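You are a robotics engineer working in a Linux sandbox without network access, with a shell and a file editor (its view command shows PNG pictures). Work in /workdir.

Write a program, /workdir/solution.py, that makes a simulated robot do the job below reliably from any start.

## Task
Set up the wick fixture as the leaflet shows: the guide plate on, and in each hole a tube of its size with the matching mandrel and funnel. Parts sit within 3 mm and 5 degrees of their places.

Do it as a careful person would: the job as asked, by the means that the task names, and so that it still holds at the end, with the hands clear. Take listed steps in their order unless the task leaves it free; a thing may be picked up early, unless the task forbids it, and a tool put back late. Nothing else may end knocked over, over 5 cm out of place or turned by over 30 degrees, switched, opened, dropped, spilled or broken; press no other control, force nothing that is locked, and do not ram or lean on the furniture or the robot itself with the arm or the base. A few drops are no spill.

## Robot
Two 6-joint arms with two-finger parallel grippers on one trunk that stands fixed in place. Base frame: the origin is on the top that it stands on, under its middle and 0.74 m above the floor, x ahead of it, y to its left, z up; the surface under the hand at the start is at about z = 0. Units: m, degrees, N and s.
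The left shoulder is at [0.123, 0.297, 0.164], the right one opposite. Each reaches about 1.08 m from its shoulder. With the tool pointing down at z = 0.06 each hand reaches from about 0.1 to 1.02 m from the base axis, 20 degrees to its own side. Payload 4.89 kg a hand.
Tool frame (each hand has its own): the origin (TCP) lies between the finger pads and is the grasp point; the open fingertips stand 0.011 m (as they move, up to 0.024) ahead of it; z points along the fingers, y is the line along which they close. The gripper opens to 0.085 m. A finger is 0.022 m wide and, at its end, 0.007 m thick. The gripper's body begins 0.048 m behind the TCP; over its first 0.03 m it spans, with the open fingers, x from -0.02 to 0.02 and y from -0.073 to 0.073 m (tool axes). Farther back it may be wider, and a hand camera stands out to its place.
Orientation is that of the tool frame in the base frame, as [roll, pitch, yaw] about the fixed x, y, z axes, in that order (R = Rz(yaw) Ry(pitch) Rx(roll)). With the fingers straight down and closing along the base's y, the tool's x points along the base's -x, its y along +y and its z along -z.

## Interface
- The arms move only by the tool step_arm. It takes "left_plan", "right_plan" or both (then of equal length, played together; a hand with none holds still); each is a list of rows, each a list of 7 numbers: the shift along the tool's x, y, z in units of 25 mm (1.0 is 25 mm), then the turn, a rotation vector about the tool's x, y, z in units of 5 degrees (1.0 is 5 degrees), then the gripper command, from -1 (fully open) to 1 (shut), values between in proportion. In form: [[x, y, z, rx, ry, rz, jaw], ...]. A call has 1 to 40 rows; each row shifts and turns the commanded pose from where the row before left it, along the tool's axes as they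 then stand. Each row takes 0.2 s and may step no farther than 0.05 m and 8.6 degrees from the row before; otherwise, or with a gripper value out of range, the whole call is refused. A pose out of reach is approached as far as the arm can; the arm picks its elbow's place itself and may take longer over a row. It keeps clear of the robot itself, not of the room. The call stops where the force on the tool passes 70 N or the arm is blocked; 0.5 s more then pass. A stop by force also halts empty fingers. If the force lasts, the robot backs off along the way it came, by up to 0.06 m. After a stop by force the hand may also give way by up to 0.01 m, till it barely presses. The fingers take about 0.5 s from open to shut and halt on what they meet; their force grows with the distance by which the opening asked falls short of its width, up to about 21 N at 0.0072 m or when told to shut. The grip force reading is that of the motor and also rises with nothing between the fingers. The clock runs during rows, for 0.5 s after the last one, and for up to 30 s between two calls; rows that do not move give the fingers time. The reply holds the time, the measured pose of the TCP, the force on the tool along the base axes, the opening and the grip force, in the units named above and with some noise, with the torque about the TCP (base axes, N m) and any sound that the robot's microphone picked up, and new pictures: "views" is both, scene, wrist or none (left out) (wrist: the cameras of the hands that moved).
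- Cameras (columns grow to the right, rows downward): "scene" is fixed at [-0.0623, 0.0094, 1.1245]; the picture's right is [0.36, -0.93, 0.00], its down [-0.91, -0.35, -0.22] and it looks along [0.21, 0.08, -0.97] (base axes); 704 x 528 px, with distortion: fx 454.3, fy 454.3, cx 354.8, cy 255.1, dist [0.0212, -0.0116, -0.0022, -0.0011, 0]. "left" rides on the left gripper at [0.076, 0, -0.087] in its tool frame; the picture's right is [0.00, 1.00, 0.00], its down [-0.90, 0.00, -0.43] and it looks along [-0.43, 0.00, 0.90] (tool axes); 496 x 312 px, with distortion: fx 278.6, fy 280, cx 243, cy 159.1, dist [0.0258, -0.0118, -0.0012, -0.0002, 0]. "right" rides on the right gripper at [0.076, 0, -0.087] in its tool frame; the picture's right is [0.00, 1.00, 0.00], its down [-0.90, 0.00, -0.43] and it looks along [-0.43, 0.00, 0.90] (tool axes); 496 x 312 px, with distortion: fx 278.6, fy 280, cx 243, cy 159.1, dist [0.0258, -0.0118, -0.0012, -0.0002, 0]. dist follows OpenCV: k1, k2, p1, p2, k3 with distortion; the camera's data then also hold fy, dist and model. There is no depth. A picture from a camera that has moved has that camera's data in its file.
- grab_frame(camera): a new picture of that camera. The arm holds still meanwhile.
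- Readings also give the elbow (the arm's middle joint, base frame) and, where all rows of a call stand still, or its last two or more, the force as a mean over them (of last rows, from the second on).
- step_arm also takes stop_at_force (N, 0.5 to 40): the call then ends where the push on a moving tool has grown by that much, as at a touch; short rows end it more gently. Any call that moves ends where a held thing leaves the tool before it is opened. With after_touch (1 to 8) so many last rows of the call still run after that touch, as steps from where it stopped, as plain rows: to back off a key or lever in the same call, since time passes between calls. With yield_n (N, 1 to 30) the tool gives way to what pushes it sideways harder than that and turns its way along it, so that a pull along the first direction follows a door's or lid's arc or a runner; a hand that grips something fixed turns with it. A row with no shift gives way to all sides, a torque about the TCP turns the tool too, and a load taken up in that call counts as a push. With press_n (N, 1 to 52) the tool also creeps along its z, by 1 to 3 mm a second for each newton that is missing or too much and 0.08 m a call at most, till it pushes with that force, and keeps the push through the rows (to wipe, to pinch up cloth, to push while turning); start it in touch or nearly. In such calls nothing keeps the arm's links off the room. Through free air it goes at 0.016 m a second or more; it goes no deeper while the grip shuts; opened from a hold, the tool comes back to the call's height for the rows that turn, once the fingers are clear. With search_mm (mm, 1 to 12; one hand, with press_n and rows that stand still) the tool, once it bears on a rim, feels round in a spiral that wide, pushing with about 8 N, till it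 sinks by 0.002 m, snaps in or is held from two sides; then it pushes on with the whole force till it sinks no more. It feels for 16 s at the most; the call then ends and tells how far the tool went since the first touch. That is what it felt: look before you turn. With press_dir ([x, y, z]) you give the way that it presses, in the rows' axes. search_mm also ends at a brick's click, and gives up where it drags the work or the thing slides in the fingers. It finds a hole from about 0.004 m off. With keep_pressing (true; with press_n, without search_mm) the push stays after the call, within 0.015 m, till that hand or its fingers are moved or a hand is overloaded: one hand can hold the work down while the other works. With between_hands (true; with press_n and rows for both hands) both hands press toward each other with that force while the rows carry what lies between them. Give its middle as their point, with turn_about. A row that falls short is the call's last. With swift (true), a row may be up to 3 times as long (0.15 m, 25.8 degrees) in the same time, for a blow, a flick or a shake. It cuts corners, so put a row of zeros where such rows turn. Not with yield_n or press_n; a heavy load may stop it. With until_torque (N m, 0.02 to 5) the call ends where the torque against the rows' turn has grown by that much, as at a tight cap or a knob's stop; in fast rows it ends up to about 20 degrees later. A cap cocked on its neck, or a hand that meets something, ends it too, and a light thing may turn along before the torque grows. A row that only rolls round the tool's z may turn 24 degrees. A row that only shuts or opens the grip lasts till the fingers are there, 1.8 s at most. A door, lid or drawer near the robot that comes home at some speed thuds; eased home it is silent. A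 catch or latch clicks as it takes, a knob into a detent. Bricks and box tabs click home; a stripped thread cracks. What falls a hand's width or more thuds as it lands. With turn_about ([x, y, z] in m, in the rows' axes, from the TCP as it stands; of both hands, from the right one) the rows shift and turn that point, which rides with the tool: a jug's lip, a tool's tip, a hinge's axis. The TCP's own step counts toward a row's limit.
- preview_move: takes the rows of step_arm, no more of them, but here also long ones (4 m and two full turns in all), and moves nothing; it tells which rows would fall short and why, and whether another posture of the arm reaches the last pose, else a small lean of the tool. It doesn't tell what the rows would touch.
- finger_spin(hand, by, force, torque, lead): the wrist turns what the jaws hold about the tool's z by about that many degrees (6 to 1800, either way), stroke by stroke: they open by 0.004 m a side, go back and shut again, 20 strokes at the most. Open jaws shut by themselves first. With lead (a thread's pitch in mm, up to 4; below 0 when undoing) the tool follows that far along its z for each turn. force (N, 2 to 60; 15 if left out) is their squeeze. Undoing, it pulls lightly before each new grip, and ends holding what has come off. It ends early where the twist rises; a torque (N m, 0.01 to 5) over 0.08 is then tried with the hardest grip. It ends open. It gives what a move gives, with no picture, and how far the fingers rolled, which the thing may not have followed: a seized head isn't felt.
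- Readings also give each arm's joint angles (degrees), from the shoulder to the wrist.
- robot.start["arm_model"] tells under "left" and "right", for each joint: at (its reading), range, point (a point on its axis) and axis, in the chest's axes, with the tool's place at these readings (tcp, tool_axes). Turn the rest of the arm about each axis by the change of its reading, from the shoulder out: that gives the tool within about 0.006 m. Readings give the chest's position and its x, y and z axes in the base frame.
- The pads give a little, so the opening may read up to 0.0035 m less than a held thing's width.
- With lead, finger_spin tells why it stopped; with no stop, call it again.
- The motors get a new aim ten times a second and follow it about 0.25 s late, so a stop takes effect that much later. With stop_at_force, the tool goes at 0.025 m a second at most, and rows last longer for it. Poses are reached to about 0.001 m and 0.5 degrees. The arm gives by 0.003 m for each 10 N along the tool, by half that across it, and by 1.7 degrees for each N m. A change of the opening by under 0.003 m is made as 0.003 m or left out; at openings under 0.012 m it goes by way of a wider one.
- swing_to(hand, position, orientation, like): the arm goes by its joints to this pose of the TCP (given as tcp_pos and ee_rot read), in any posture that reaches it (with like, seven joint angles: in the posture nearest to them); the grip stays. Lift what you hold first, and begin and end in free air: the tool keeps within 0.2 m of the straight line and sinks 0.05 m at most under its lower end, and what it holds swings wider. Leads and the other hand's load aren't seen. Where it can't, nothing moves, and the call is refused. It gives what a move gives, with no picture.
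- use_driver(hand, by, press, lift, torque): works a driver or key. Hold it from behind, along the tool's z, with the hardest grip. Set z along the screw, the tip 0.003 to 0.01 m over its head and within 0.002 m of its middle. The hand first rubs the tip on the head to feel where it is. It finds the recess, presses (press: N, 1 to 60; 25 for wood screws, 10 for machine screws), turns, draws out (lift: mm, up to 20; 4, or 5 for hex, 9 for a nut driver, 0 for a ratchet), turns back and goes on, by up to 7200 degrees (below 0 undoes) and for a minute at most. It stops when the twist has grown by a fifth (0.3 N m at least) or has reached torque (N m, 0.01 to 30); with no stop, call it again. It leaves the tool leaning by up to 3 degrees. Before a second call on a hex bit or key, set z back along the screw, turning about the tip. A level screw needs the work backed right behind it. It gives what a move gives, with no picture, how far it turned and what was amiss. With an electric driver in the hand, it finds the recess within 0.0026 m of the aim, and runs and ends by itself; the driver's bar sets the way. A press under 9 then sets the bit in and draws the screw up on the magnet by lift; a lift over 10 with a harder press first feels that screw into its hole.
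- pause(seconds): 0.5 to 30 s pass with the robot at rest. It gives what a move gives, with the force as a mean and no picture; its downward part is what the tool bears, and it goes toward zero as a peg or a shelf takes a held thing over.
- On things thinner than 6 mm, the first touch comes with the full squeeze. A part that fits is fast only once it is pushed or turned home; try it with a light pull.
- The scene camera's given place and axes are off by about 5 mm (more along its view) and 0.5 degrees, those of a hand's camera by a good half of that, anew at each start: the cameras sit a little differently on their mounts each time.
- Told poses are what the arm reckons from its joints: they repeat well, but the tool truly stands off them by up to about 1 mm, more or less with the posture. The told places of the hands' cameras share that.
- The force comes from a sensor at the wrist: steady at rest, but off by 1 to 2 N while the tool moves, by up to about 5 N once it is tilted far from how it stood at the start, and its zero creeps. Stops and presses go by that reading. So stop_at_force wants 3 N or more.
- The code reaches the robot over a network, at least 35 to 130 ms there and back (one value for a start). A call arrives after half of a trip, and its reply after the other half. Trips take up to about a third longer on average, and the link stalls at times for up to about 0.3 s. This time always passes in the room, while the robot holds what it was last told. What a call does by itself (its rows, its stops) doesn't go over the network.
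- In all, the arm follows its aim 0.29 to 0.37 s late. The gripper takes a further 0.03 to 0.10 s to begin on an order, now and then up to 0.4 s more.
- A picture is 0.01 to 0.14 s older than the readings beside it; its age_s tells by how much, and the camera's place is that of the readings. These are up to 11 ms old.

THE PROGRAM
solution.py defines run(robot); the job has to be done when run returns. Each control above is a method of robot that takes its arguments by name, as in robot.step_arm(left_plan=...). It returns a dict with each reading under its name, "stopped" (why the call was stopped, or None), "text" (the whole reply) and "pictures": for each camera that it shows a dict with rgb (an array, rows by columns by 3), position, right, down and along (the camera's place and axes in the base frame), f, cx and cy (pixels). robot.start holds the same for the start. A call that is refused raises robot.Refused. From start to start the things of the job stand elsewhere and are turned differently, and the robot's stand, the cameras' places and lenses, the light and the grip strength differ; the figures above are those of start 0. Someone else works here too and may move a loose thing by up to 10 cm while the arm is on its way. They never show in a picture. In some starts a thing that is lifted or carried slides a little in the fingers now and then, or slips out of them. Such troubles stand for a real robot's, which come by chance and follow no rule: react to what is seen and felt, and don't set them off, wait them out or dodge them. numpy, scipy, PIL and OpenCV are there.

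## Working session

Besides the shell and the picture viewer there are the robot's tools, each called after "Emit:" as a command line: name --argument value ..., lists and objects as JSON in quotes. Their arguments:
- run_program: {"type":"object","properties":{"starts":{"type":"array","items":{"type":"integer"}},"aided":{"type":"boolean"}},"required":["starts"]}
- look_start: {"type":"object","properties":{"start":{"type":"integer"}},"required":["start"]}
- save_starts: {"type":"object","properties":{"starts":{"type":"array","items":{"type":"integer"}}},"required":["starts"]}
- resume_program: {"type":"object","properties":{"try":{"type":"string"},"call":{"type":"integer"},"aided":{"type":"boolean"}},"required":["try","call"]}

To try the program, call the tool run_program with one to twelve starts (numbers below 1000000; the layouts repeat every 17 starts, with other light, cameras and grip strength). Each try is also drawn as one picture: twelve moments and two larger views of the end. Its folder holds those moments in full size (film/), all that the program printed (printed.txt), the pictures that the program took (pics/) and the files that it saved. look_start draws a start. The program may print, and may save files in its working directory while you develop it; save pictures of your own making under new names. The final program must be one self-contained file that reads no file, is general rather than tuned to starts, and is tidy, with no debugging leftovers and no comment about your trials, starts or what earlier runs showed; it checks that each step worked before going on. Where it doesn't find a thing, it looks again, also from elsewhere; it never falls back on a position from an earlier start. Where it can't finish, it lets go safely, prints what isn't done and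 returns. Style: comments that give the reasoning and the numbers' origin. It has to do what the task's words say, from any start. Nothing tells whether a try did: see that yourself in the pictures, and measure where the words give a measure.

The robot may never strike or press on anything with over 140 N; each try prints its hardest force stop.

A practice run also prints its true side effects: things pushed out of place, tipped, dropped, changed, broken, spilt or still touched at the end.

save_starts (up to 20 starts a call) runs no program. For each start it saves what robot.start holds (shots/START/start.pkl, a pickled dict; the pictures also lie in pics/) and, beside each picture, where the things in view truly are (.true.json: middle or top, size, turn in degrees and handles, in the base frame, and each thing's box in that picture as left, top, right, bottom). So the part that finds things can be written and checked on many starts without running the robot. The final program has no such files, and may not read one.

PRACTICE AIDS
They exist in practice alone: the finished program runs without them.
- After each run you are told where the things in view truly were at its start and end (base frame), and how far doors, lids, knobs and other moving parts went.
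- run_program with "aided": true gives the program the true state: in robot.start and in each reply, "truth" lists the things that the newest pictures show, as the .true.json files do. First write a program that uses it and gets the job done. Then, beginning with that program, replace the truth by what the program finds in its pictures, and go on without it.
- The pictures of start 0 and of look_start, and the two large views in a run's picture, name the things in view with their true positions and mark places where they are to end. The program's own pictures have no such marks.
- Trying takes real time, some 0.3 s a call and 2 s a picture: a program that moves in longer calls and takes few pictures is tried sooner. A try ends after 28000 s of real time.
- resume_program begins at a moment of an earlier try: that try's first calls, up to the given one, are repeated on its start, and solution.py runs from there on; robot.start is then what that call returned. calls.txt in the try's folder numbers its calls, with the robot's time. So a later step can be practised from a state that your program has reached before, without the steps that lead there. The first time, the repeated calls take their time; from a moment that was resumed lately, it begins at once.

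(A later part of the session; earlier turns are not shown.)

```bash
cd /workdir/dev; cat p1_model.py p2_vision.py
```

```text
"""Set up the wick fixture in the leaflet's order: guide plate, tubes, mandrels, funnels.

Everything is found with the hand cameras: a survey from above gives rough places, and a
model of each thing's edges is then fitted to close pictures, on the table, in the hand and in
its seat.  Lengths are in metres, angles in degrees, frames are 4 x 4 matrices in the base frame.
"""
import itertools
from contextlib import contextmanager, suppress
from dataclasses import dataclass, field

import cv2
import numpy as np
from scipy import fft, ndimage
from scipy.spatial.transform import Rotation

MM = 1e-3
UP = np.array([0.0, 0.0, 1.0])


class Setback(Exception):
    """A step did not work; it may be tried again after a new look."""


class NoWay(Setback):
    """An arm cannot get to a pose, and has not moved."""


# ---------------------------------------------------------------------------------- frames

def frame(position=(0, 0, 0), yaw=0.0, pitch=0.0, roll=0.0):
    matrix = np.eye(4)
    matrix[:3, :3] = Rotation.from_euler("xyz", [roll, pitch, yaw], degrees=True).as_matrix()
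    matrix[:3, 3] = position
    return matrix


def nudge(step):
    """The frame of a small step: three shifts, then a rotation vector in degrees."""
    matrix = np.eye(4)
    matrix[:3, :3] = Rotation.from_rotvec(step[3:6], degrees=True).as_matrix()
    matrix[:3, 3] = step[:3]
    return matrix


def shifted(pose, shift):
    moved = pose.copy()
    moved[:3, 3] += shift
    return moved


def turned_about(pose, pivot, turn):
    """A pose turned about a point by a rotation vector in the base frame."""
    return nudge(np.r_[pivot, turn]) @ shifted(pose, -np.asarray(pivot))


def apply(pose, points):
    return np.asarray(points, float) @ pose[:3, :3].T + pose[:3, 3]


def unit(vectors):
    return vectors / np.maximum(np.linalg.norm(vectors, axis=-1, keepdims=True), 1e-12)


def heading(vector):
    return float(np.degrees(np.arctan2(vector[1], vector[0])))


def wrap(angle):
    return (angle + 180.0) % 360.0 - 180.0


def along_axis(origin, axis):
    """A frame at origin whose z is axis, reached from upright by the shortest turn."""
    axis = unit(np.asarray(axis, float))
    slope = np.degrees(np.arccos(np.clip(axis[2], -1, 1)))
    return frame(origin, heading(axis), slope) @ frame(yaw=-heading(axis))


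def lean(pose):
    """The angle between a frame's z and the vertical."""
    return float(np.degrees(np.arccos(np.clip(pose[2, 2], -1, 1))))


inverse = np.linalg.inv
FINGERS_DOWN = frame(pitch=180.0)


def tool(position, yaw, pitch=0.0):
    """A tool pose whose jaws close level.

    At yaw 0 the camera is on the robot's side and looks ahead.  A positive pitch raises the
    camera over the fingers, a negative one lowers it beside them.
    """
    return frame(position, yaw, pitch) @ FINGERS_DOWN


def tools(coordinates):
    """Tool poses for rows of x, y, z, yaw, pitch, roll."""
    poses = np.tile(np.eye(4), (len(coordinates), 1, 1))
    poses[:, :3, :3] = Rotation.from_euler("xyz", coordinates[:, :2:-1], degrees=True).as_matrix()
    poses[:, :3, 3] = coordinates[:, :3]
    return poses @ FINGERS_DOWN


def tool_angles(pose):
    """Yaw, pitch and roll of a tool pose, as tool() counts them."""
    return Rotation.from_matrix((pose @ FINGERS_DOWN)[:3, :3]).as_euler("xyz", degrees=True)[::-1]


# ------------------------------------------------------------------------------- the parts
# Sizes are the parts' own, triangulated from hand-camera pictures.  Bars have their x along
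# their length and their origin in the middle of the top face.

SEATS = (-0.0675, -0.0225, 0.0225, 0.0675)      # 45 mm pitch, in the block and in both racks
SEAT_IS_WIDE = (True, False, False, True)       # the leaflet's and the block's 12, 10, 10, 12 mm
POSTS = (-0.105, 0.105)
BLOCK_SIZE = (0.240, 0.060, 0.030)
PLATE_SIZE = (0.240, 0.036, 0.010)
RACK_SIZE = (0.180, 0.044, 0.040)
PLATE_TOP = 0.072                               # plate lying on the posts' shoulders
PIN_TOP = 0.086
RACK_FLOOR = 0.005
SHEET_WIDTH, SHEET_HEIGHT, SHEET_LEAN, STAND_DEPTH = 0.420, 0.297, 29.0, 0.195


# ---------------------------------------------------------------------- solids and clearance

@dataclass
class Solid:
    """A box whose upright edges are rounded by radius; with no length and width, a cylinder."""
    pose: np.ndarray
    half: tuple
    radius: float = 0.0


def bar_solid(pose, size):
    return Solid(pose @ frame((0, 0, -size[2] / 2)), tuple(np.array(size) / 2))


def cylinder(start, end, radius):
    start, end = np.asarray(start, float), np.asarray(end, float)
    return Solid(along_axis((start + end) / 2, end - start),
                 (0.0, 0.0, np.linalg.norm(end - start) / 2), radius)


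def gap_to_solids(centres, radii, solids):
    """For each pose (first axis), the least gap between its balls and the solids."""
    gap = np.ones(len(centres))
    for solid in solids:
        local = np.abs((centres - solid.pose[:3, 3]) @ solid.pose[:3, :3]) - solid.half
        side = np.hypot(np.maximum(local[..., 0], 0), np.maximum(local[..., 1], 0)) - solid.radius
        distance = np.hypot(np.maximum(side, 0), np.maximum(local[..., 2], 0))
        gap = np.minimum(gap, (distance - radii).min(axis=1))
    return gap


def gap_to_links(centres, radii, start, end, radius):
    """The same for one capsule that moves with the pose."""
    span = (end - start)[:, None]
    offset = centres - start[:, None]
    share = np.clip((offset * span).sum(-1) / (span * span).sum(-1), 0, 1)
    return (np.linalg.norm(offset - share[..., None] * span, axis=-1) - radii).min(axis=1) - radius


# The mast between the arms: foot, bracket and pole, as large as preview_move takes them.
MAST = [cylinder((0, 0, 0), (0, 0, 0.042), 0.051),
        cylinder((0, 0, 0), (0, 0, 0.090), 0.036),
        Solid(frame((-0.010, 0, 0.093)), (0.089, 0.036, 0.013)),
        cylinder((0.002, 0, 0.10), (-0.038, 0, 0.26), 0.017),
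        cylinder((-0.038, 0, 0.26), (-0.192, 0, 0.90), 0.045)]


PAD = 0.011     # half the width of a pad; its last 22 mm are what grips


def fingertip(opening):
    """How far the fingertips stand ahead of the TCP: 11 mm when open, 24 mm when shut."""
    return 0.024 - 0.013 * (max(opening - 0.010, 0.0) / 0.075) ** 2.3


def hand_balls(opening):
    """Rows of x, y, z, radius in the tool frame that fill the fingers, gripper and camera."""
    tip, half = fingertip(opening), opening / 2
    balls = []
    for side in (-1, 1):
        balls += [(x, side * (half + 0.004), tip - back, 0.0045)
                  for x in (-0.007, 0.0, 0.007) for back in (0.0045, 0.012)]
        balls += [(x, side * (half + 0.008), tip - 0.023, 0.008) for x in (-0.004, 0.004)]
        balls += [(0, side * (half + 0.011), tip - 0.038, 0.013),
                  (0, side * (half + 0.015), tip - 0.055, 0.017),
                  (0, side * (0.038 + 0.35 * half), -0.060, 0.023),
                  (0, side * 0.045, -0.082, 0.023)]
    balls += [(0, 0, -0.070, 0.025), (0, 0, -0.100, 0.042), (0.050, 0, -0.112, 0.018),
              (0.083, -0.006, -0.103, 0.018), (0.083, 0.006, -0.103, 0.018)]
    return np.array(balls)


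class Arm:
    """Where an arm's links are for given tool poses, elbow up as it stands at the start.

    The lengths are the distances between the joint axes in robot.start["arm_model"].
    """
    SHOULDER_HEIGHT, UPPER, FORE, WRIST, REACH_BACK = 0.164, 0.425, 0.392, 0.100, 0.242
    UPPER_ASIDE, FORE_ASIDE, TOOL_ASIDE = 0.138, 0.007, 0.134

    def __init__(self, base):
        self.base = np.array([base[0], base[1], 0.0])
        self.inward = np.sign(base[1])          # the two arms mirror each other

    def bearing(self, points):
        offset = np.atleast_2d(points)[:, :2] - self.base[:2]
        aside = np.clip(self.TOOL_ASIDE / np.linalg.norm(offset, axis=1), -1, 1)
        return np.arctan2(offset[:, 1], offset[:, 0]) + self.inward * np.arcsin(aside)

    def links(self, poses):
        """Capsules (start, end, radius) by name, and whether each pose is within the joints' range."""
        pointing = poses[:, :3, 2]
        wrist = poses[:, :3, 3] - self.REACH_BACK * pointing
        bearing = self.bearing(wrist)
        ahead = np.stack([np.cos(bearing), np.sin(bearing), 0 * bearing], axis=1)
        aside = self.inward * np.cross(ahead, UP)
        wrist_axis = self.inward * unit(np.cross(aside, pointing))
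        fore_end = wrist - self.WRIST * wrist_axis - self.TOOL_ASIDE * aside
        shoulder = self.base + self.SHOULDER_HEIGHT * UP + 0 * ahead
        out, up = ((fore_end - shoulder) * ahead).sum(1), (fore_end - shoulder)[:, 2]
        bend = np.arccos(np.clip((out ** 2 + up ** 2 - self.UPPER ** 2 - self.FORE ** 2)
                                 / (2 * self.UPPER * self.FORE), -1, 1))
        raise_ = np.arctan2(out, up) - np.arctan2(self.FORE * np.sin(bend),
                                                  self.UPPER + self.FORE * np.cos(bend))
        elbow = shoulder + self.UPPER * (np.sin(raise_)[:, None] * ahead + np.cos(raise_)[:, None] * UP)
        # Limits: a few degrees inside the joints' ranges, and away from the straight elbow
        # and the straight wrist, where small tool moves need large joint moves.
        roll_cosine = -(poses[:, :3, 0] * wrist_axis).sum(1)
        within = ((np.linalg.norm((wrist - self.base)[:, :2], axis=1) > self.TOOL_ASIDE + 0.02)
                  & (bend > np.radians(15)) & (bend < np.radians(161))
                  & (raise_ > np.radians(-90)) & (np.abs(bearing) < np.radians(150))
                  & (np.abs((aside * pointing).sum(1)) < 0.91)
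                  & (roll_cosine > np.cos(np.radians(170))))
        return {"base": (self.base + 0 * ahead, self.base + 0.183 * UP + 0 * ahead, 0.075),
                "shoulder": (shoulder, shoulder + 0.158 * aside, 0.062),
                "upper": (shoulder + self.UPPER_ASIDE * aside, elbow + self.UPPER_ASIDE * aside, 0.055),
                "elbow": (elbow, elbow + 0.147 * aside, 0.060),
                "fore": (elbow + self.FORE_ASIDE * aside, fore_end + self.FORE_ASIDE * aside, 0.045),
                "wrist 1": (fore_end - 0.013 * aside, fore_end + 0.127 * aside, 0.048),
                "wrist 2": (wrist - 0.110 * wrist_axis, wrist + 0.010 * wrist_axis, 0.043),
                "wrist 3": (wrist - 0.020 * pointing, wrist + 0.130 * pointing, 0.043)}, within

    def solids(self, pose, opening, margin=0.035):
        """The arm as an obstacle for the other one."""
        links, _ = self.links(pose[None])
        solids = []
        for start, end, radius in links.values():
            cap = radius * unit(end[0] - start[0])
            solids.append(cylinder(start[0] - cap, end[0] + cap, radius + margin))
        return solids + [Solid(pose @ frame((0.035, 0, -0.050)), (0.070, 0.035 + opening / 2, 0.075))]

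    def gaps(self, poses, opening, room, robot, load=None):
        """For each pose, the gap to the room and the gap to the robot itself.

        load holds the balls of a held thing in the tool frame.  Out of reach counts as no gap.
        """
        links, within = self.links(poses)

        def balls_of(names):
            counts = [12 if name in ("upper", "fore") else 5 for name in names]
            centres = [np.linspace(links[name][0], links[name][1], count, axis=1)
                       for name, count in zip(names, counts)]
            return np.concatenate(centres, axis=1), np.repeat([links[name][2] for name in names], counts)

        carried = hand_balls(opening) if load is None else np.vstack([hand_balls(opening), load])
        centres = carried[:, :3] @ poses[:, :3, :3].transpose(0, 2, 1) + poses[:, None, :3, 3]
        wrist_centres, wrist_radii = balls_of(["wrist 1", "wrist 2", "wrist 3"])
        end = np.concatenate([centres, wrist_centres], axis=1), np.r_[carried[:, 3], wrist_radii]
        arm_centres, arm_radii = balls_of(["shoulder", "upper", "elbow", "fore"])
        whole = np.concatenate([end[0], arm_centres], axis=1), np.r_[end[1], arm_radii]
        # The fingertips may go down to the table; the rest of the hand has to stay off it.
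        above_table = (end[0][..., 2] - end[1] + np.where(end[1] < 0.01, 0.012, 0)).min(axis=1)
        room_gap = np.minimum(gap_to_solids(*whole, room), above_table)
        # The radii of these three include the margin that the robot keeps from itself.
        robot_gap = np.min([gap_to_links(*end, *links["base"][:2], 0.090),
                            gap_to_links(*end, *links["shoulder"][:2], 0.068),
                            gap_to_links(*end, *links["upper"][:2], 0.086),
                            gap_to_solids(*whole, robot)], axis=0)
        return room_gap, np.where(within, robot_gap, -1.0)


# -------------------------------------------------------------------------- edge models

def line_edges(start, end, count):
    start, end = np.asarray(start, float), np.asarray(end, float)
    shares = (np.arange(count)[:, None] + 0.5) / count
    return np.hstack([start + shares * (end - start), np.tile(unit(end - start), (count, 1))])


def circle_edges(centre, radius, count):
    angle = np.arange(count) * 2 * np.pi / count
    radial = np.stack([np.cos(angle), np.sin(angle), 0 * angle], axis=1)
    return np.hstack([centre + radius * radial, np.cross(UP, radial)])


@dataclass
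class Bar:
    """A flat bar with holes (place along it, diameter).  Edges are rows of point and tangent."""
    size: tuple
    holes: tuple = ()

    def top_edges(self):
        length, width = self.size[0] / 2, self.size[1] / 2
        edges = [line_edges((-length, side * width, 0), (length, side * width, 0), 40) for side in (-1, 1)]
        edges += [line_edges((side * length, -width, 0), (side * length, width, 0), 14) for side in (-1, 1)]
        return np.vstack(edges + [circle_edges((place, 0, 0), bore / 2, 16) for place, bore in self.holes])

    def edges(self, eye):
        """What an eye at this place in the bar's frame sees: the top, and the foot of near sides."""
        top = self.top_edges()
        outward = np.isclose(np.abs(top[:, :2]), np.array(self.size[:2]) / 2) * np.sign(top[:, :2])
        near = (outward * (eye[:2] - top[:, :2])).sum(1) > 0
        return np.vstack([top, top[near] - (0, 0, self.size[2], 0, 0, 0)])


@dataclass
class Turned:
    """A round part standing on its origin: a profile of (height, radius), and such circles inside it."""
    profile: tuple
    inside: tuple = ()          # the first is its mouth
    shown_from: float = 0.0     # below this height it is inside a hole

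    @property
    def length(self):
        return self.profile[-1][0]

    @property
    def radius(self):
        return max(radius for _, radius in self.profile)

    def radius_at(self, height):
        return np.interp(height, *np.transpose(self.profile), left=0, right=0)

    def sunk(self, depth):
        return Turned(self.profile, self.inside, depth)

    def edges(self, eye):
        # At its very outline a glossy part mirrors what is behind it, so it looks a little thinner.
        profile = [(height, radius - 0.35 * MM) for height, radius in self.profile]
        edges = [circle_edges((0, 0, height), radius, 32) for height, radius in (profile[0], profile[-1])]
        distance, bearing = np.hypot(eye[0], eye[1]), np.arctan2(eye[1], eye[0])
        for (low, low_radius), (high, high_radius) in zip(profile, profile[1:]):
            # The outline of a cone is where its surface normal is square to the line of sight.
            cosine = (low_radius + (high_radius - low_radius) / (high - low) * (eye[2] - low)) / max(distance, MM)
            if abs(cosine) < 1:
                for angle in bearing + np.arccos(cosine) * np.array([-1, 1]):
                    radial = np.array([np.cos(angle), np.sin(angle), 0])
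                    edges.append(line_edges(low * UP + low_radius * radial, high * UP + high_radius * radial,
                                            int(np.clip((high - low) / (1.5 * MM), 1, 45))))
            if low_radius == high_radius and low > 0:
                edges.append(circle_edges((0, 0, low), low_radius, 24))
        edges = np.vstack(edges)
        # Drop what the part itself hides, by stepping from each point toward the eye.
        sight = edges[:, None, :3] + unit(eye - edges[:, :3])[:, None] * np.geomspace(0.5, 40, 14)[:, None] * MM
        hidden = (np.hypot(sight[..., 0], sight[..., 1]) < self.radius_at(sight[..., 2]) - 0.45 * MM).any(axis=1)
        edges = [edges[~hidden & (edges[:, 2] >= self.shown_from)]]
        for height, radius in self.inside if eye[2] > self.length else ():
            circle = circle_edges((0, 0, height), radius, 24)
            at_mouth = circle[:, :2] + (eye[:2] - circle[:, :2]) * (self.length - height) / (eye[2] - height)
            edges.append(circle[np.linalg.norm(at_mouth, axis=1) < self.inside[0][1] + 0.1 * MM])
        return np.vstack(edges)


BLOCK = Bar(BLOCK_SIZE, tuple((seat, 0.0129 if wide else 0.0109) for seat, wide in zip(SEATS, SEAT_IS_WIDE)))
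PLATE = Bar(PLATE_SIZE, BLOCK.holes + tuple((post, 0.0087) for post in POSTS))
RACK = Bar(RACK_SIZE)
# By kind and by whether it is the wide one.
SHAPES = {
    ("tube", True): Turned(((0, 0.003), (0.013, 0.006), (0.110, 0.006)), ((0.110, 0.005),)),
    ("tube", False): Turned(((0, 0.003), (0.012, 0.005), (0.110, 0.005)), ((0.110, 0.004),)),
    ("mandrel", True): Turned(((0, 0.002), (0.004, 0.0043), (0.125, 0.0043))),
    ("mandrel", False): Turned(((0, 0.002), (0.003, 0.0033), (0.125, 0.0033))),
    ("funnel", True): Turned(((0, 0.010), (0.0125, 0.010), (0.022, 0.014), (0.032, 0.014)),
                             ((0.032, 0.0127), (0.0235, 0.0127), (0.0135, 0.0055))),
    ("funnel", False): Turned(((0, 0.009), (0.0130, 0.009), (0.022, 0.014), (0.032, 0.014)),
                              ((0.032, 0.0127), (0.0235, 0.0127), (0.0135, 0.0045))),
}


# ----------------------------------------------------------------------------- pictures

def camera_frame(picture):
    axes = np.column_stack([picture["right"], picture["down"], picture["along"]])
    matrix = frame(picture["position"])
    matrix[:3, :3] = Rotation.from_matrix(axes).as_matrix()
    return matrix


def edge_field(image, blur):
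    """Edges as complex numbers: twice their direction, and a size that levels off toward 1.

    Doubling the angle makes dark-to-light and light-to-dark alike, which the metal parts need:
    they mirror the room and may be either.  Logarithms make shade and full light alike.
    """
    level = cv2.GaussianBlur(np.log(image + 12), (0, 0), blur)
    slope = (cv2.Sobel(level, cv2.CV_32F, 1, 0) + 1j * cv2.Sobel(level, cv2.CV_32F, 0, 1)) * blur / 8
    return ((slope ** 2).sum(-1) / ((np.abs(slope) ** 2).sum(-1) + 0.07 ** 2)).astype(np.complex64)


@dataclass
class Mount:
    """Where a camera sits on its tool as told, and the step from there to where it really is."""
    told: np.ndarray
    fix: np.ndarray = field(default_factory=lambda: np.eye(4))


class View:
    """A hand-camera picture with its lens and place, and what of it the robot itself hides."""

    def __init__(self, picture, mount, opening):
        self.image = picture["rgb"].astype(np.float32)
        self.focal = np.array([picture["f"], picture.get("fy", picture["f"])])
        self.centre = np.array([picture["cx"], picture["cy"]])
        self.distortion = np.array(picture.get("dist", np.zeros(5)), float)
        self.told, self.mount = camera_frame(picture), mount
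        self.tool = self.told @ inverse(mount.told)
        self.nearest = np.full(self.image.shape[:2], np.inf, np.float32)
        self.hide_hand(self.tool, opening)
        self.fingers, self.nearest = self.nearest, np.full_like(self.nearest, np.inf)
        self.opening = opening
        self._fields = {}

    @property
    def camera(self):
        return self.told @ self.mount.fix

    def pixels(self, points):
        """Pixels of points in the camera's frame."""
        depth = np.maximum(points[..., 2], 0.01)
        # Far outside the picture the lens polynomial would fold back into it.
        x, y = np.clip(points[..., 0] / depth, -1.2, 1.2), np.clip(points[..., 1] / depth, -1.2, 1.2)
        k1, k2, p1, p2, k3 = self.distortion
        square = x * x + y * y
        radial = 1 + square * (k1 + square * (k2 + square * k3))
        return np.stack([x * radial + 2 * p1 * x * y + p2 * (square + 2 * x * x),
                         y * radial + 2 * p2 * x * y + p1 * (square + 2 * y * y)], axis=-1) * self.focal + self.centre

    def hide_balls(self, centres, radii):
        centres = apply(inverse(self.camera), centres)
        ring = circle_edges((0, 0, 0), 1.0, 16)[:, :3]
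        for centre, radius in zip(centres, radii):
            if centre[2] > radius + 0.01:
                self._hide(apply(along_axis(centre, centre), 1.05 * radius * ring), centre[2])

    def hide_hand(self, pose, opening):
        balls = hand_balls(opening)
        self.hide_balls(apply(pose, balls[:, :3]), balls[:, 3] + MM)

    def hide_solids(self, solids):
        for solid in solids:
            corners = np.array(list(itertools.product((-1, 1), repeat=3))) * solid.half
            rim = corners[:, None] + circle_edges((0, 0, 0), solid.radius, 8)[None, :, :3]
            points = apply(inverse(self.camera) @ solid.pose, rim.reshape(-1, 3))
            # Points along its chords stand in for corners that lie behind the camera.
            points = np.linspace(points, points[::-1], 9).reshape(-1, 3)
            points = points[points[:, 2] > 0.02]
            if len(points) > 2:
                self._hide(points, points[:, 2].min())

    def _hide(self, points, depth):
        patch = np.zeros(self.nearest.shape, np.uint8)
        cv2.fillConvexPoly(patch, cv2.convexHull(np.round(self.pixels(points)).astype(np.int32)), 1)
        np.minimum(self.nearest, depth, out=self.nearest, where=patch > 0)

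    def shows(self, points):
        """Pixels of points in the camera's frame, their array index, and which are in plain view."""
        pixels = self.pixels(points)
        rows, columns = self.nearest.shape
        inside = ((pixels >= 3) & (pixels <= (columns - 4, rows - 4))).all(-1) & (points[..., 2] > 0.02)
        index = np.round(pixels * inside[..., None]).astype(np.int32)
        index = index[..., 1], index[..., 0]
        depth = points[..., 2] - 3 * MM
        # The camera looks along the gap between the pads, so the fingers hide nothing in it.
        in_gap = np.abs(apply(self.mount.told @ self.mount.fix, points)[..., 1]) < self.opening / 2 + 1.5 * MM
        return pixels, index, inside & (self.nearest[index] > depth) & (in_gap | (self.fingers[index] > depth))

    def trace(self, poses, edges):
        """Like shows(), with unit normals, for edges at one or many poses in the camera's frame."""
        turn = np.swapaxes(poses[..., :3, :3], -1, -2)
        points = edges[:, :3] @ turn + poses[..., None, :3, 3]
        pixels, index, shown = self.shows(points)
        tangents = unit(self.pixels(points + 0.1 * MM * edges[:, 3:] @ turn) - pixels)
        return pixels, index, shown, tangents[..., ::-1] * (1, -1)

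    def field(self, blur):
        if blur not in self._fields:
            self._fields[blur] = edge_field(self.image, blur)
        return self._fields[blur]

    def find_edges(self, pixels, normals, reach):
        """For each pixel, the offset along its normal to the best edge near it, and its contrast (0 to 1)."""
        offsets = np.arange(-np.ceil(reach) - 1.5, np.ceil(reach) + 1.6, 0.5)
        line = pixels[:, None] + offsets[:, None] * normals[:, None]
        across = normals[:, None, ::-1] * (1, -1)
        profile = np.mean([cv2.remap(self.image, (line + side * across).astype(np.float32), None, cv2.INTER_CUBIC,
                                     borderMode=cv2.BORDER_REPLICATE) for side in (-0.8, 0, 0.8)], axis=0)
        slope = np.linalg.norm(profile[:, 3:] - profile[:, :-3], axis=-1)
        level = (profile[:, 3:] + profile[:, :-3]).mean(-1)[:, 1:-1] / 2
        offsets = offsets[2:-2][:-1] + 0.25
        before, here, after = slope[:, :-2], slope[:, 1:-1], slope[:, 2:]
        contrast = here / (here + 0.12 * level + 5) * ((here >= before) & (here > after))
        best = np.argmax(contrast * np.exp(-0.5 * (offsets / reach) ** 2), axis=1)
        pick = np.arange(len(pixels)), best
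        bend = np.minimum((before + after - 2 * here)[pick], -1e-6)
        return offsets[best] + np.clip(0.25 * (before - after)[pick] / bend, -0.25, 0.25), contrast[pick]


# ------------------------------------------------------------------ fitting models to pictures

def best_match(views, shape, poses, blur=1.5, stay=0.0):
    """Of many poses near one another, the one whose edges the pictures bear out best, and its score.

    stay is the score that a pose loses by lying 10 mm or more from the middle one.
    """
    poses = np.asarray(poses)
    total, count, in_sight = np.zeros((3, len(poses)))
    for view in views:
        in_camera = inverse(view.camera) @ poses
        edges = shape.edges(inverse(in_camera[len(poses) // 2])[:3, 3])
        _, index, shown, normals = view.trace(in_camera, edges)
        total += (shown * (view.field(blur)[index] * (normals[..., 0] - 1j * normals[..., 1]) ** 2).real).sum(1)
        count, in_sight = count + shown.sum(1), np.maximum(in_sight, shown.mean(1))
    # A pose must not gain by being mostly out of sight.
    scores = total / np.maximum(count, 1) * np.minimum(in_sight / 0.7, 1)
    moved = (poses - poses[len(poses) // 2])[:, :3] @ np.column_stack([edges[::10, :3], np.ones(len(edges[::10]))]).T
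    best = np.argmax(scores - stay * np.minimum(np.linalg.norm(moved, axis=1).mean(1) / 0.010, 1))
    return poses[best], float(scores[best])


def around(pose, pivot=None, **spans):
    """A grid of poses about one; spans are (half range, step) for x, y, z, yaw, pitch in pivot's frame."""
    pivot = pose if pivot is None else pivot
    axes = [np.arange(-round(span / step), round(span / step) + 1) * step
            for span, step in (spans.get(name, (0, 1)) for name in ("x", "y", "z", "yaw", "pitch", "roll"))]
    return pivot @ tools(np.array(list(itertools.product(*axes)))) @ FINGERS_DOWN @ inverse(pivot) @ pose


def align(views, shape, in_camera, spread, reaches):
    """Adjust numbers till the shape's edges lie on the pictures' edges.

    in_camera(numbers, view) gives the shape's pose in that camera; spread is how far each number
    may be from zero.  Returns the numbers and the share of shown edge that was found within a pixel.
    """
    spread = np.asarray(spread, float)
    scaled = np.zeros(len(spread))
    for reach in reaches:
        found = []
        for view in views:
            pose = in_camera(scaled * spread, view)
            edges = shape.edges(inverse(pose)[:3, 3])
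            pixels, _, shown, normals = view.trace(pose, edges)
            if shown.any():
                offsets, contrast = view.find_edges(pixels[shown], normals[shown], reach)
                found.append((view, edges[shown, :3], pixels[shown] + offsets[:, None] * normals[shown],
                              normals[shown], contrast))
        if sum(len(match[1]) for match in found) < 20:
            return scaled * spread, 0.0

        def misfit(numbers):
            return np.concatenate([((view.pixels(apply(in_camera(numbers * spread, view), points)) - target)
                                    * normals).sum(1) for view, points, target, normals, _ in found])

        contrast = np.concatenate([match[4] for match in found])
        error = misfit(scaled)
        slopes = np.stack([(misfit(scaled + 0.01 * one) - error) / 0.01 for one in np.eye(len(spread))], axis=1)
        step = np.zeros(len(spread))
        for _ in range(8):
            # Edges count by their contrast, and fade out where they disagree with the rest.
            weight = contrast ** 2 / (1 + ((error + slopes @ step) / (0.5 * reach)) ** 2) ** 2
            step = -np.linalg.solve(slopes.T * weight @ slopes + np.eye(len(spread)),
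                                    slopes.T * weight @ error + scaled)
        scaled += step
    return scaled * spread, float(np.mean((np.abs(misfit(scaled)) < 1.0) & (contrast > 0.4)))


def fit(views, shape, pose, spread, pivot=None, reaches=(3, 2, 1.5, 1.5)):
    """Refine a pose; spread is in mm and degrees along pivot's axes."""
    pivot = pose if pivot is None else pivot
    rest = inverse(pivot) @ pose

    def in_camera(step, view):
        return inverse(view.camera) @ pivot @ nudge(step) @ rest

    step, support = align(views, shape, in_camera, np.multiply(spread, [MM] * 3 + [1] * 3), reaches)
    return pivot @ nudge(step) @ rest, support


def settle(views, shape, grid, spread, pivot=None):
    """The best of a grid of poses, refined, with a score sharp enough to choose between such results."""
    pose, _ = best_match(views, shape, grid, stay=0.03)
    pose, _ = fit(views, shape, pose, spread, pivot)
    return best_match(views, shape, [pose], blur=1.0)


def calibrate(views, block):
    """Find from pictures of the block how one camera really sits, and where that arm finds the block."""
    mount = views[0].mount

    def in_camera(numbers, view):
        return inverse(view.told @ mount.fix @ nudge(numbers[6:])) @ block @ nudge(numbers[:6])

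    # The block lies flat at a known height; the camera is told to 3 mm and 0.3 degrees.
    spread = [10 * MM, 10 * MM, 0.1 * MM, 0.02, 0.02, 3.0] + [3 * MM] * 3 + [0.4] * 3
    numbers, support = align(views, BLOCK, in_camera, spread, (9, 7, 5, 3, 2, 1.5, 1.5))
    mount.fix = mount.fix @ nudge(numbers[6:])
    return block @ nudge(numbers[:6]), support
```

```bash
cd /workdir/dev; cat p3_hand.py p4_search.py
```

```text
# ------------------------------------------------------------------------------ moving a hand

ROOM_MARGIN = 0.012     # on the way; the places of things are known to a few millimetres
ROBOT_MARGIN = 0.005    # the model of the robot's own limits is good to about 4 mm
FULLY_OPEN = 0.085
STRIDE = 0.045          # a row may step 0.05 m


def between(start, end, stride, turn):
    """Even steps from one row of x, y, z, yaw, pitch, roll to another, without the first."""
    count = max(np.linalg.norm((end - start)[:3]) / stride, np.linalg.norm((end - start)[3:]) / turn, 1)
    return np.linspace(start, end, int(np.ceil(count)) + 1)[1:]


class Hand:
    """One arm with its gripper and camera."""

    def __init__(self, robot, side):
        self.robot, self.side = robot, side
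        self.arm = Arm(robot.start["arm_model"][side]["point"][0])
        self._read(robot.start)
        self.aim = self.pose.copy()     # the commanded pose, from which the next rows count
        self.mount = Mount(inverse(self.pose) @ camera_frame(robot.start["pictures"][side]))
        self.asked_opening = FULLY_OPEN
        self.block = None               # where this arm finds the fixture; each arm errs in its own way

    def _read(self, reply):
        roll, pitch, yaw = reply[self.side + "_ee_rot"]
        self.pose = frame(reply[self.side + "_tcp_pos"], yaw, pitch, roll)
        self.opening = reply[self.side + "_gripper_width"]
        self.force = np.array(reply[self.side + "_wrist_force"])

    def _rows(self, poses):
        steps = inverse(np.concatenate([self.aim[None], poses[:-1]])) @ poses
        turns = Rotation.from_matrix(steps[:, :3, :3]).as_rotvec(degrees=True)
        jaw = np.full((len(poses), 1), 1 - 2 * self.asked_opening / FULLY_OPEN)
        return np.hstack([steps[:, :3, 3] / 0.025, turns / 5, jaw]).tolist()

    def _play(self, poses, **options):
        reply = self.robot.step_arm(**{self.side + "_plan": self._rows(poses)}, **options)
        self._read(reply)
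        self.aim = poses[-1].copy()
        return reply

    def coordinates(self, pose):
        """x, y, z, yaw, pitch, roll, with the yaw counted the way the last joint can turn."""
        yaw, pitch, roll = tool_angles(pose)
        bearing = np.degrees(self.arm.bearing(apply(pose, (0, 0, -Arm.REACH_BACK)))[0])
        return np.array([*pose[:3, 3], bearing + wrap(yaw - bearing), pitch, roll])

    def _way(self, corners, stride):
        rows, last = [], self.coordinates(self.aim)
        for corner in corners:
            # The arm lags 0.3 s, so a still row keeps it from cutting the corner and lets it settle.
            rows += [*between(last, corner, stride, 8.0), corner]
            last = corner
        return tools(np.array(rows))

    def can_follow(self, corners):
        poses = self._way(corners, STRIDE)
        poses = poses[::-int(np.ceil(len(poses) / 40))][::-1]
        return "fall short" not in self.robot.preview_move(**{self.side + "_plan": self._rows(poses)})["text"]

    def follow(self, corners, stride=STRIDE):
        """Go through free air from corner to corner (rows of coordinates), stride metres a row."""
        poses = self._way(corners, stride)
        for first in range(0, len(poses), 40):
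            self._arrive(poses[first:first + 40])
        if np.linalg.norm((poses[-1] - self.pose)[:3, 3]) > 1.5 * MM:
            self._arrive(poses[[-1, -1]])

    def _arrive(self, poses):
        reply = self._play(poses)
        error = inverse(self.aim) @ self.pose
        off, turn = np.linalg.norm(error[:3, 3]), Rotation.from_matrix(error[:3, :3]).as_rotvec(degrees=True)
        if reply["stopped"] or off > 15 * MM or np.linalg.norm(turn) > 3:
            self.aim = self.pose.copy()
            raise Setback(reply["stopped"] or f"the {self.side} arm was held up on its way")
        # Each move lands about 0.3 mm and 0.3 degrees off, at random, so a running mean tells where
        # the command really is.  A larger miss is real: rows count in axes that are known no better.
        self.aim = self.aim @ nudge(np.r_[error[:3, 3] * (1.0 if off > 1.5 * MM else 0.3), 0.3 * turn])

    def line_to(self, pose, stride=0.03):
        start, end = self.coordinates(self.aim), self.coordinates(pose)
        end[3] = start[3] + wrap(end[3] - start[3])
        self.follow([end], stride)

    def feel(self, shift, force, stride=4 * MM):
        """Shift slowly till the push grows by force; tells whether the whole way was free."""
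        start = self.aim
        count = int(np.clip(np.ceil(np.linalg.norm(shift) / stride), 1, 40))
        poses = np.array([shifted(start, np.multiply(shift, row / count)) for row in range(1, count + 1)])
        if not self._play(poses, stop_at_force=force)["stopped"]:
            return True
        way = unit(np.asarray(shift, float))
        self.aim = shifted(start, way * (way @ (self.pose - start)[:3, 3]))
        return False

    def search(self, force, width):
        """Press straight down and feel round in a spiral till what is held sinks."""
        self._play(np.array([self.aim] * 2), press_n=force, search_mm=width / MM, press_dir=(-self.aim[2, :3]).tolist())
        self.aim = self.pose.copy()

    def rock(self, upright, pivot, force):
        """Press straight down and rock about a point, out from upright and back, till what is held sinks.

        The turns of the spiral are 0.6 degrees apart, which is the play of a tube at the block,
        and those on the way back lie between them.
        """
        start = shifted(upright, pivot - apply(upright @ inverse(self.pose), pivot))
        slopes = 0.25 * np.sqrt(np.arange(112))
        tilts = slopes * np.exp(2j * np.pi * slopes / 0.6)
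        poses = np.array([turned_about(start, pivot, (tilt.real, tilt.imag, 0)) for tilt in np.r_[tilts, -tilts[::-1]]])
        for first in range(0, len(poses), 8):
            reply = self._play(poses[first:first + 8], press_n=force, press_dir=(-self.aim[2, :3]).tolist())
            if reply["stopped"] or (self.aim - self.pose)[2, 3] > 3 * MM:
                break
        dbg("  rocked", first + 8, self.force)  #D
        self.aim = self.pose.copy() if reply["stopped"] else shifted(self.aim, (self.pose - self.aim)[2, 3] * UP)

    def grip(self, opening):
        self.asked_opening = opening
        self._play(self.aim[None])

    @property
    def holding(self):
        """Fingers that were told to shut stay open by at least the thinnest part's 6.6 mm."""
        return self.asked_opening == 0 and self.opening > 0.004

    def look(self):
        return View(self.robot.grab_frame(camera=self.side)["pictures"][self.side], self.mount, self.opening)


def route(start, goal, gaps):
    """Corners of a clear way between two rows of coordinates, or None.

    gaps(poses) gives the gaps to the room and to the robot.  Near its ends a way may be as tight
    as they are.  Plain ways are tried first; then trees are grown from both ends till they meet.
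    """
    ends = np.array([start, goal])
    end_gaps = np.array(gaps(tools(ends)))
    margins = np.array([[ROOM_MARGIN], [ROBOT_MARGIN]])
    scale = np.array([1, 1, 1, 0.0015, 0.003, 0.003])       # metres that a degree counts for

    def clear(first, second):
        rows = between(first, second, 0.010, 3.0)
        from_ends = np.linalg.norm((rows[:, None] - ends) * scale, axis=-1)
        needed = np.minimum(margins, (end_gaps[:, None] - 2 * MM + 0.1 * from_ends).min(-1))
        return bool((np.array(gaps(tools(rows))) > needed).all())

    def straighten(corners):
        way, here = [], 0
        while here < len(corners) - 1:
            here = next(there for there in range(len(corners) - 1, here, -1)
                        if there == here + 1 or clear(corners[here], corners[there]))
            way.append(corners[here])
        return way

    if clear(start, goal):
        return [goal]
    for height in max(start[2], goal[2]) + np.array([0.001, 0.03, 0.06, 0.10, 0.15, 0.22]):
        corners = [start, np.r_[start[:2], height, start[3:]], np.r_[goal[:2], height, goal[3:]], goal]
        if all(clear(*leg) for leg in zip(corners, corners[1:])):
            return straighten(corners)

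    chance = np.random.default_rng(0)
    low = ends.min(0) - (0.12, 0.12, 0.0, 30, 0, 0)
    high = ends.max(0) + (0.20, 0.12, 0.20, 30, 0, 0)
    trees = [[start]], [[goal]]
    for attempt in range(500):
        own, other = trees[attempt % 2], trees[1 - attempt % 2]
        sample = chance.uniform(low, high)
        branch = min(own, key=lambda way: np.linalg.norm((way[-1] - sample) * scale))
        step = sample - branch[-1]
        corner = branch[-1] + step * min(1.0, chance.uniform(0.03, 0.2) / np.linalg.norm(step * scale))
        if clear(branch[-1], corner):
            own.append(branch + [corner])
            meeting = min(other, key=lambda way: np.linalg.norm((way[-1] - corner) * scale))
            if clear(corner, meeting[-1]):
                corners = own[-1] + meeting[::-1]
                return straighten(corners[::-1] if attempt % 2 else corners)
    return None


# ------------------------------------------------------------------- searching the whole table

CELL = 3 * MM           # two pixels of a survey picture
CORNER = np.array([-0.20, -0.76])
CELLS = (540, 360)      # rows along y, columns along x: all that the arms can reach ahead


def from_above(views, height, measure):
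    """Map measure(image) onto a level plane: its mean over the views that see each cell, and which are seen."""
    rows, columns = np.indices(CELLS)
    plane = np.stack([CORNER[0] + CELL * columns, CORNER[1] + CELL * rows, np.full(CELLS, height)], axis=-1)
    total, count = 0, np.zeros(CELLS, np.float32)
    for view in views:
        pixels, _, shown = view.shows(apply(inverse(view.camera), plane))
        # Blur first, so that a close picture's fine detail is not sampled at random.
        blur = 0.4 * CELL * view.focal[0] / max(view.camera[2, 3] - height, 0.05)
        flat = cv2.remap(cv2.GaussianBlur(view.image, (0, 0), blur), pixels.astype(np.float32), None,
                         cv2.INTER_LINEAR, borderMode=cv2.BORDER_REPLICATE)
        total, count = total + shown * measure(flat), count + shown
    return total / np.maximum(count, 1), (count > 0).astype(np.float32)


def peaks(scores, count, apart):
    """Indices of the highest local maxima, at least apart metres from each other."""
    scores, found = scores.copy(), []
    rows, columns = np.indices(CELLS)
    for _ in range(count):
        row, column = np.unravel_index(scores.argmax(), CELLS)
        found.append((row, column))
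        scores[np.hypot(rows - row, columns - column) < apart / CELL] = -np.inf
    return found


def cell_place(cell):
    return CORNER + CELL * np.array(cell[::-1])


def edge_map(views, height):
    return from_above(views, height, lambda flat: edge_field(flat, 1.0))


def bar_candidates(edge_maps, edges, height, count):
    """The places on a map of edges where an outline fits best."""
    found, seen = map(fft.fft2, edge_maps)
    best, best_yaw = np.full(CELLS, -1.0), np.zeros(CELLS)
    for yaw in range(0, 180, 2):
        points, tangents = (apply(frame(yaw=yaw), part) for part in np.hsplit(edges, 2))
        cells = tuple(np.round(-points[:, 1::-1] / CELL).astype(int).T)
        template, where = np.zeros(CELLS, np.complex64), np.zeros(CELLS, np.float32)
        np.add.at(template, cells, -(tangents[:, 0] - 1j * tangents[:, 1]) ** 2)
        np.add.at(where, cells, 1)
        # Up to a quarter of the outline may be hidden without loss.
        scores = (fft.ifft2(found * fft.fft2(template)).real
                  / np.maximum(fft.ifft2(seen * fft.fft2(where)).real, 0.75 * len(edges)))
        best_yaw[scores > best] = yaw
        best = np.maximum(best, scores)
    return [frame((*cell_place(cell), height), best_yaw[cell]) for cell in peaks(best, count, 0.025)]


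def find_bars(views, shape, count):
    """Poses and scores of a bar lying on the table, best first, each at a place of its own."""
    matches = [best_match(views, shape, around(pose, x=(0.006, 0.002), y=(0.004, 0.002), yaw=(2, 1)))
               for pose in bar_candidates(edge_map(views, shape.size[2]), shape.top_edges(), shape.size[2], count)]
    found = []
    for pose, score in sorted(matches, key=lambda match: -match[1]):
        if all((np.abs(inverse(other) @ pose)[:2, 3] > shape.size[:2]).any() for other, _ in found):
            found.append((pose, score))
    return found


def lying(shape, place, yaw, slope=0.0):
    """The pose of a round part on its side, its middle over place, its top toward yaw and raised by slope."""
    rise, run = np.sin(np.radians(slope)), np.cos(np.radians(slope))
    height = max(radius * run + (shape.length / 2 - along) * rise for along, radius in shape.profile)
    return frame((*place[:2], height), yaw, 90 - slope) @ frame((0, 0, -shape.length / 2))


def find_fallen_rods(views, earlier, shape, count):
    """Poses of a rod that lies or leans where the earlier pictures show none, best first."""
    outline = Bar((shape.length, 2 * shape.radius, 0)).top_edges()
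    found = []
    for height in (shape.radius, 0.022):        # flat, or with one end on the fixture or a rack
        now, seen = edge_map(views, height)
        for pose in bar_candidates((now - edge_map(earlier, height)[0], seen), outline, height, count):
            pose, score = max((best_match(views, shape, around(lying(shape, pose[:3, 3], heading(pose[:2, 0]), slope), frame(pose[:3, 3], heading(pose[:2, 0])),
                                                               x=(0.012, 0.006), y=(0.010, 0.002), yaw=(9, 1.5)), blur=1.0)
                               for slope in range(-30, 31, 6)), key=lambda match: match[1])
            found.append((score - max(best_match(earlier, shape, [pose], blur=1.0)[1], 0), pose))
    dbg("   fallen", [(round(score, 2), _fmt(pose)) for score, pose in sorted(found, key=lambda pair: -pair[0])])  #D
    return [pose for score, pose in sorted(found, key=lambda pair: -pair[0]) if score > 0.15]


def tint(image, red):
    """How red, or else how blue, each pixel is; copper and grey give about 0."""
    reds, greens, blues = np.moveaxis(image, -1, 0)
    excess = reds - 2.2 * greens + 0.4 * blues if red else blues - 0.9 * greens - 0.9 * reds
    return np.clip(4 * excess / (reds + greens + blues + 40), 0, 1)


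def spot_map(views, height, red, size):
    """Spots of a colour at a height, less their surroundings, so that a large coloured thing gives none."""
    colour, _ = from_above(views, height, lambda flat: tint(flat, red))
    return ndimage.gaussian_filter(colour, size / CELL) - 2 * ndimage.gaussian_filter(colour, 4 * size / CELL)


def funnel_candidates(views, wide, count):
    """Places and strengths of spots like a funnel: the wide ones are red, the narrow ones blue."""
    spots = spot_map(views, 0.018, wide, 0.008)
    return [(cell_place(cell), spots[cell]) for cell in peaks(spots, count, 0.025)]


# The funnels printed on the leaflet: height up the sheet, and places across it (mm) of red and blue ones.
PRINTED = ((67, (-93, -159), (-115, -137)), (101, (57, -7), (35, 14)), (128, (117,), (158,)))


def find_leaflet(views):
    """The frame at the middle of the leaflet's foot, with x to its back, and the share of its spots seen."""
    marks = []
    for height, *places in PRINTED:
        for red, across in zip((True, False), places):
            points = apply(frame(pitch=SHEET_LEAN), [(0, place * MM, height * MM) for place in across])
            spots = np.clip(spot_map(views, points[0, 2] + 2 * MM, red, 0.005), 0, None)
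            marks += [(point, np.tanh(spots / 0.05)) for point in points]
    best = np.eye(4), 0.0
    for yaw in np.arange(-45, 45.1, 1.0):
        scores = np.mean([np.roll(spots, np.round(-apply(frame(yaw=yaw), point)[1::-1] / CELL).astype(int), (0, 1))
                          for point, spots in marks], axis=0)
        if scores.max() > best[1]:
            best = frame((*cell_place(np.unravel_index(scores.argmax(), CELLS)), 0), yaw), float(scores.max())
    return best
```

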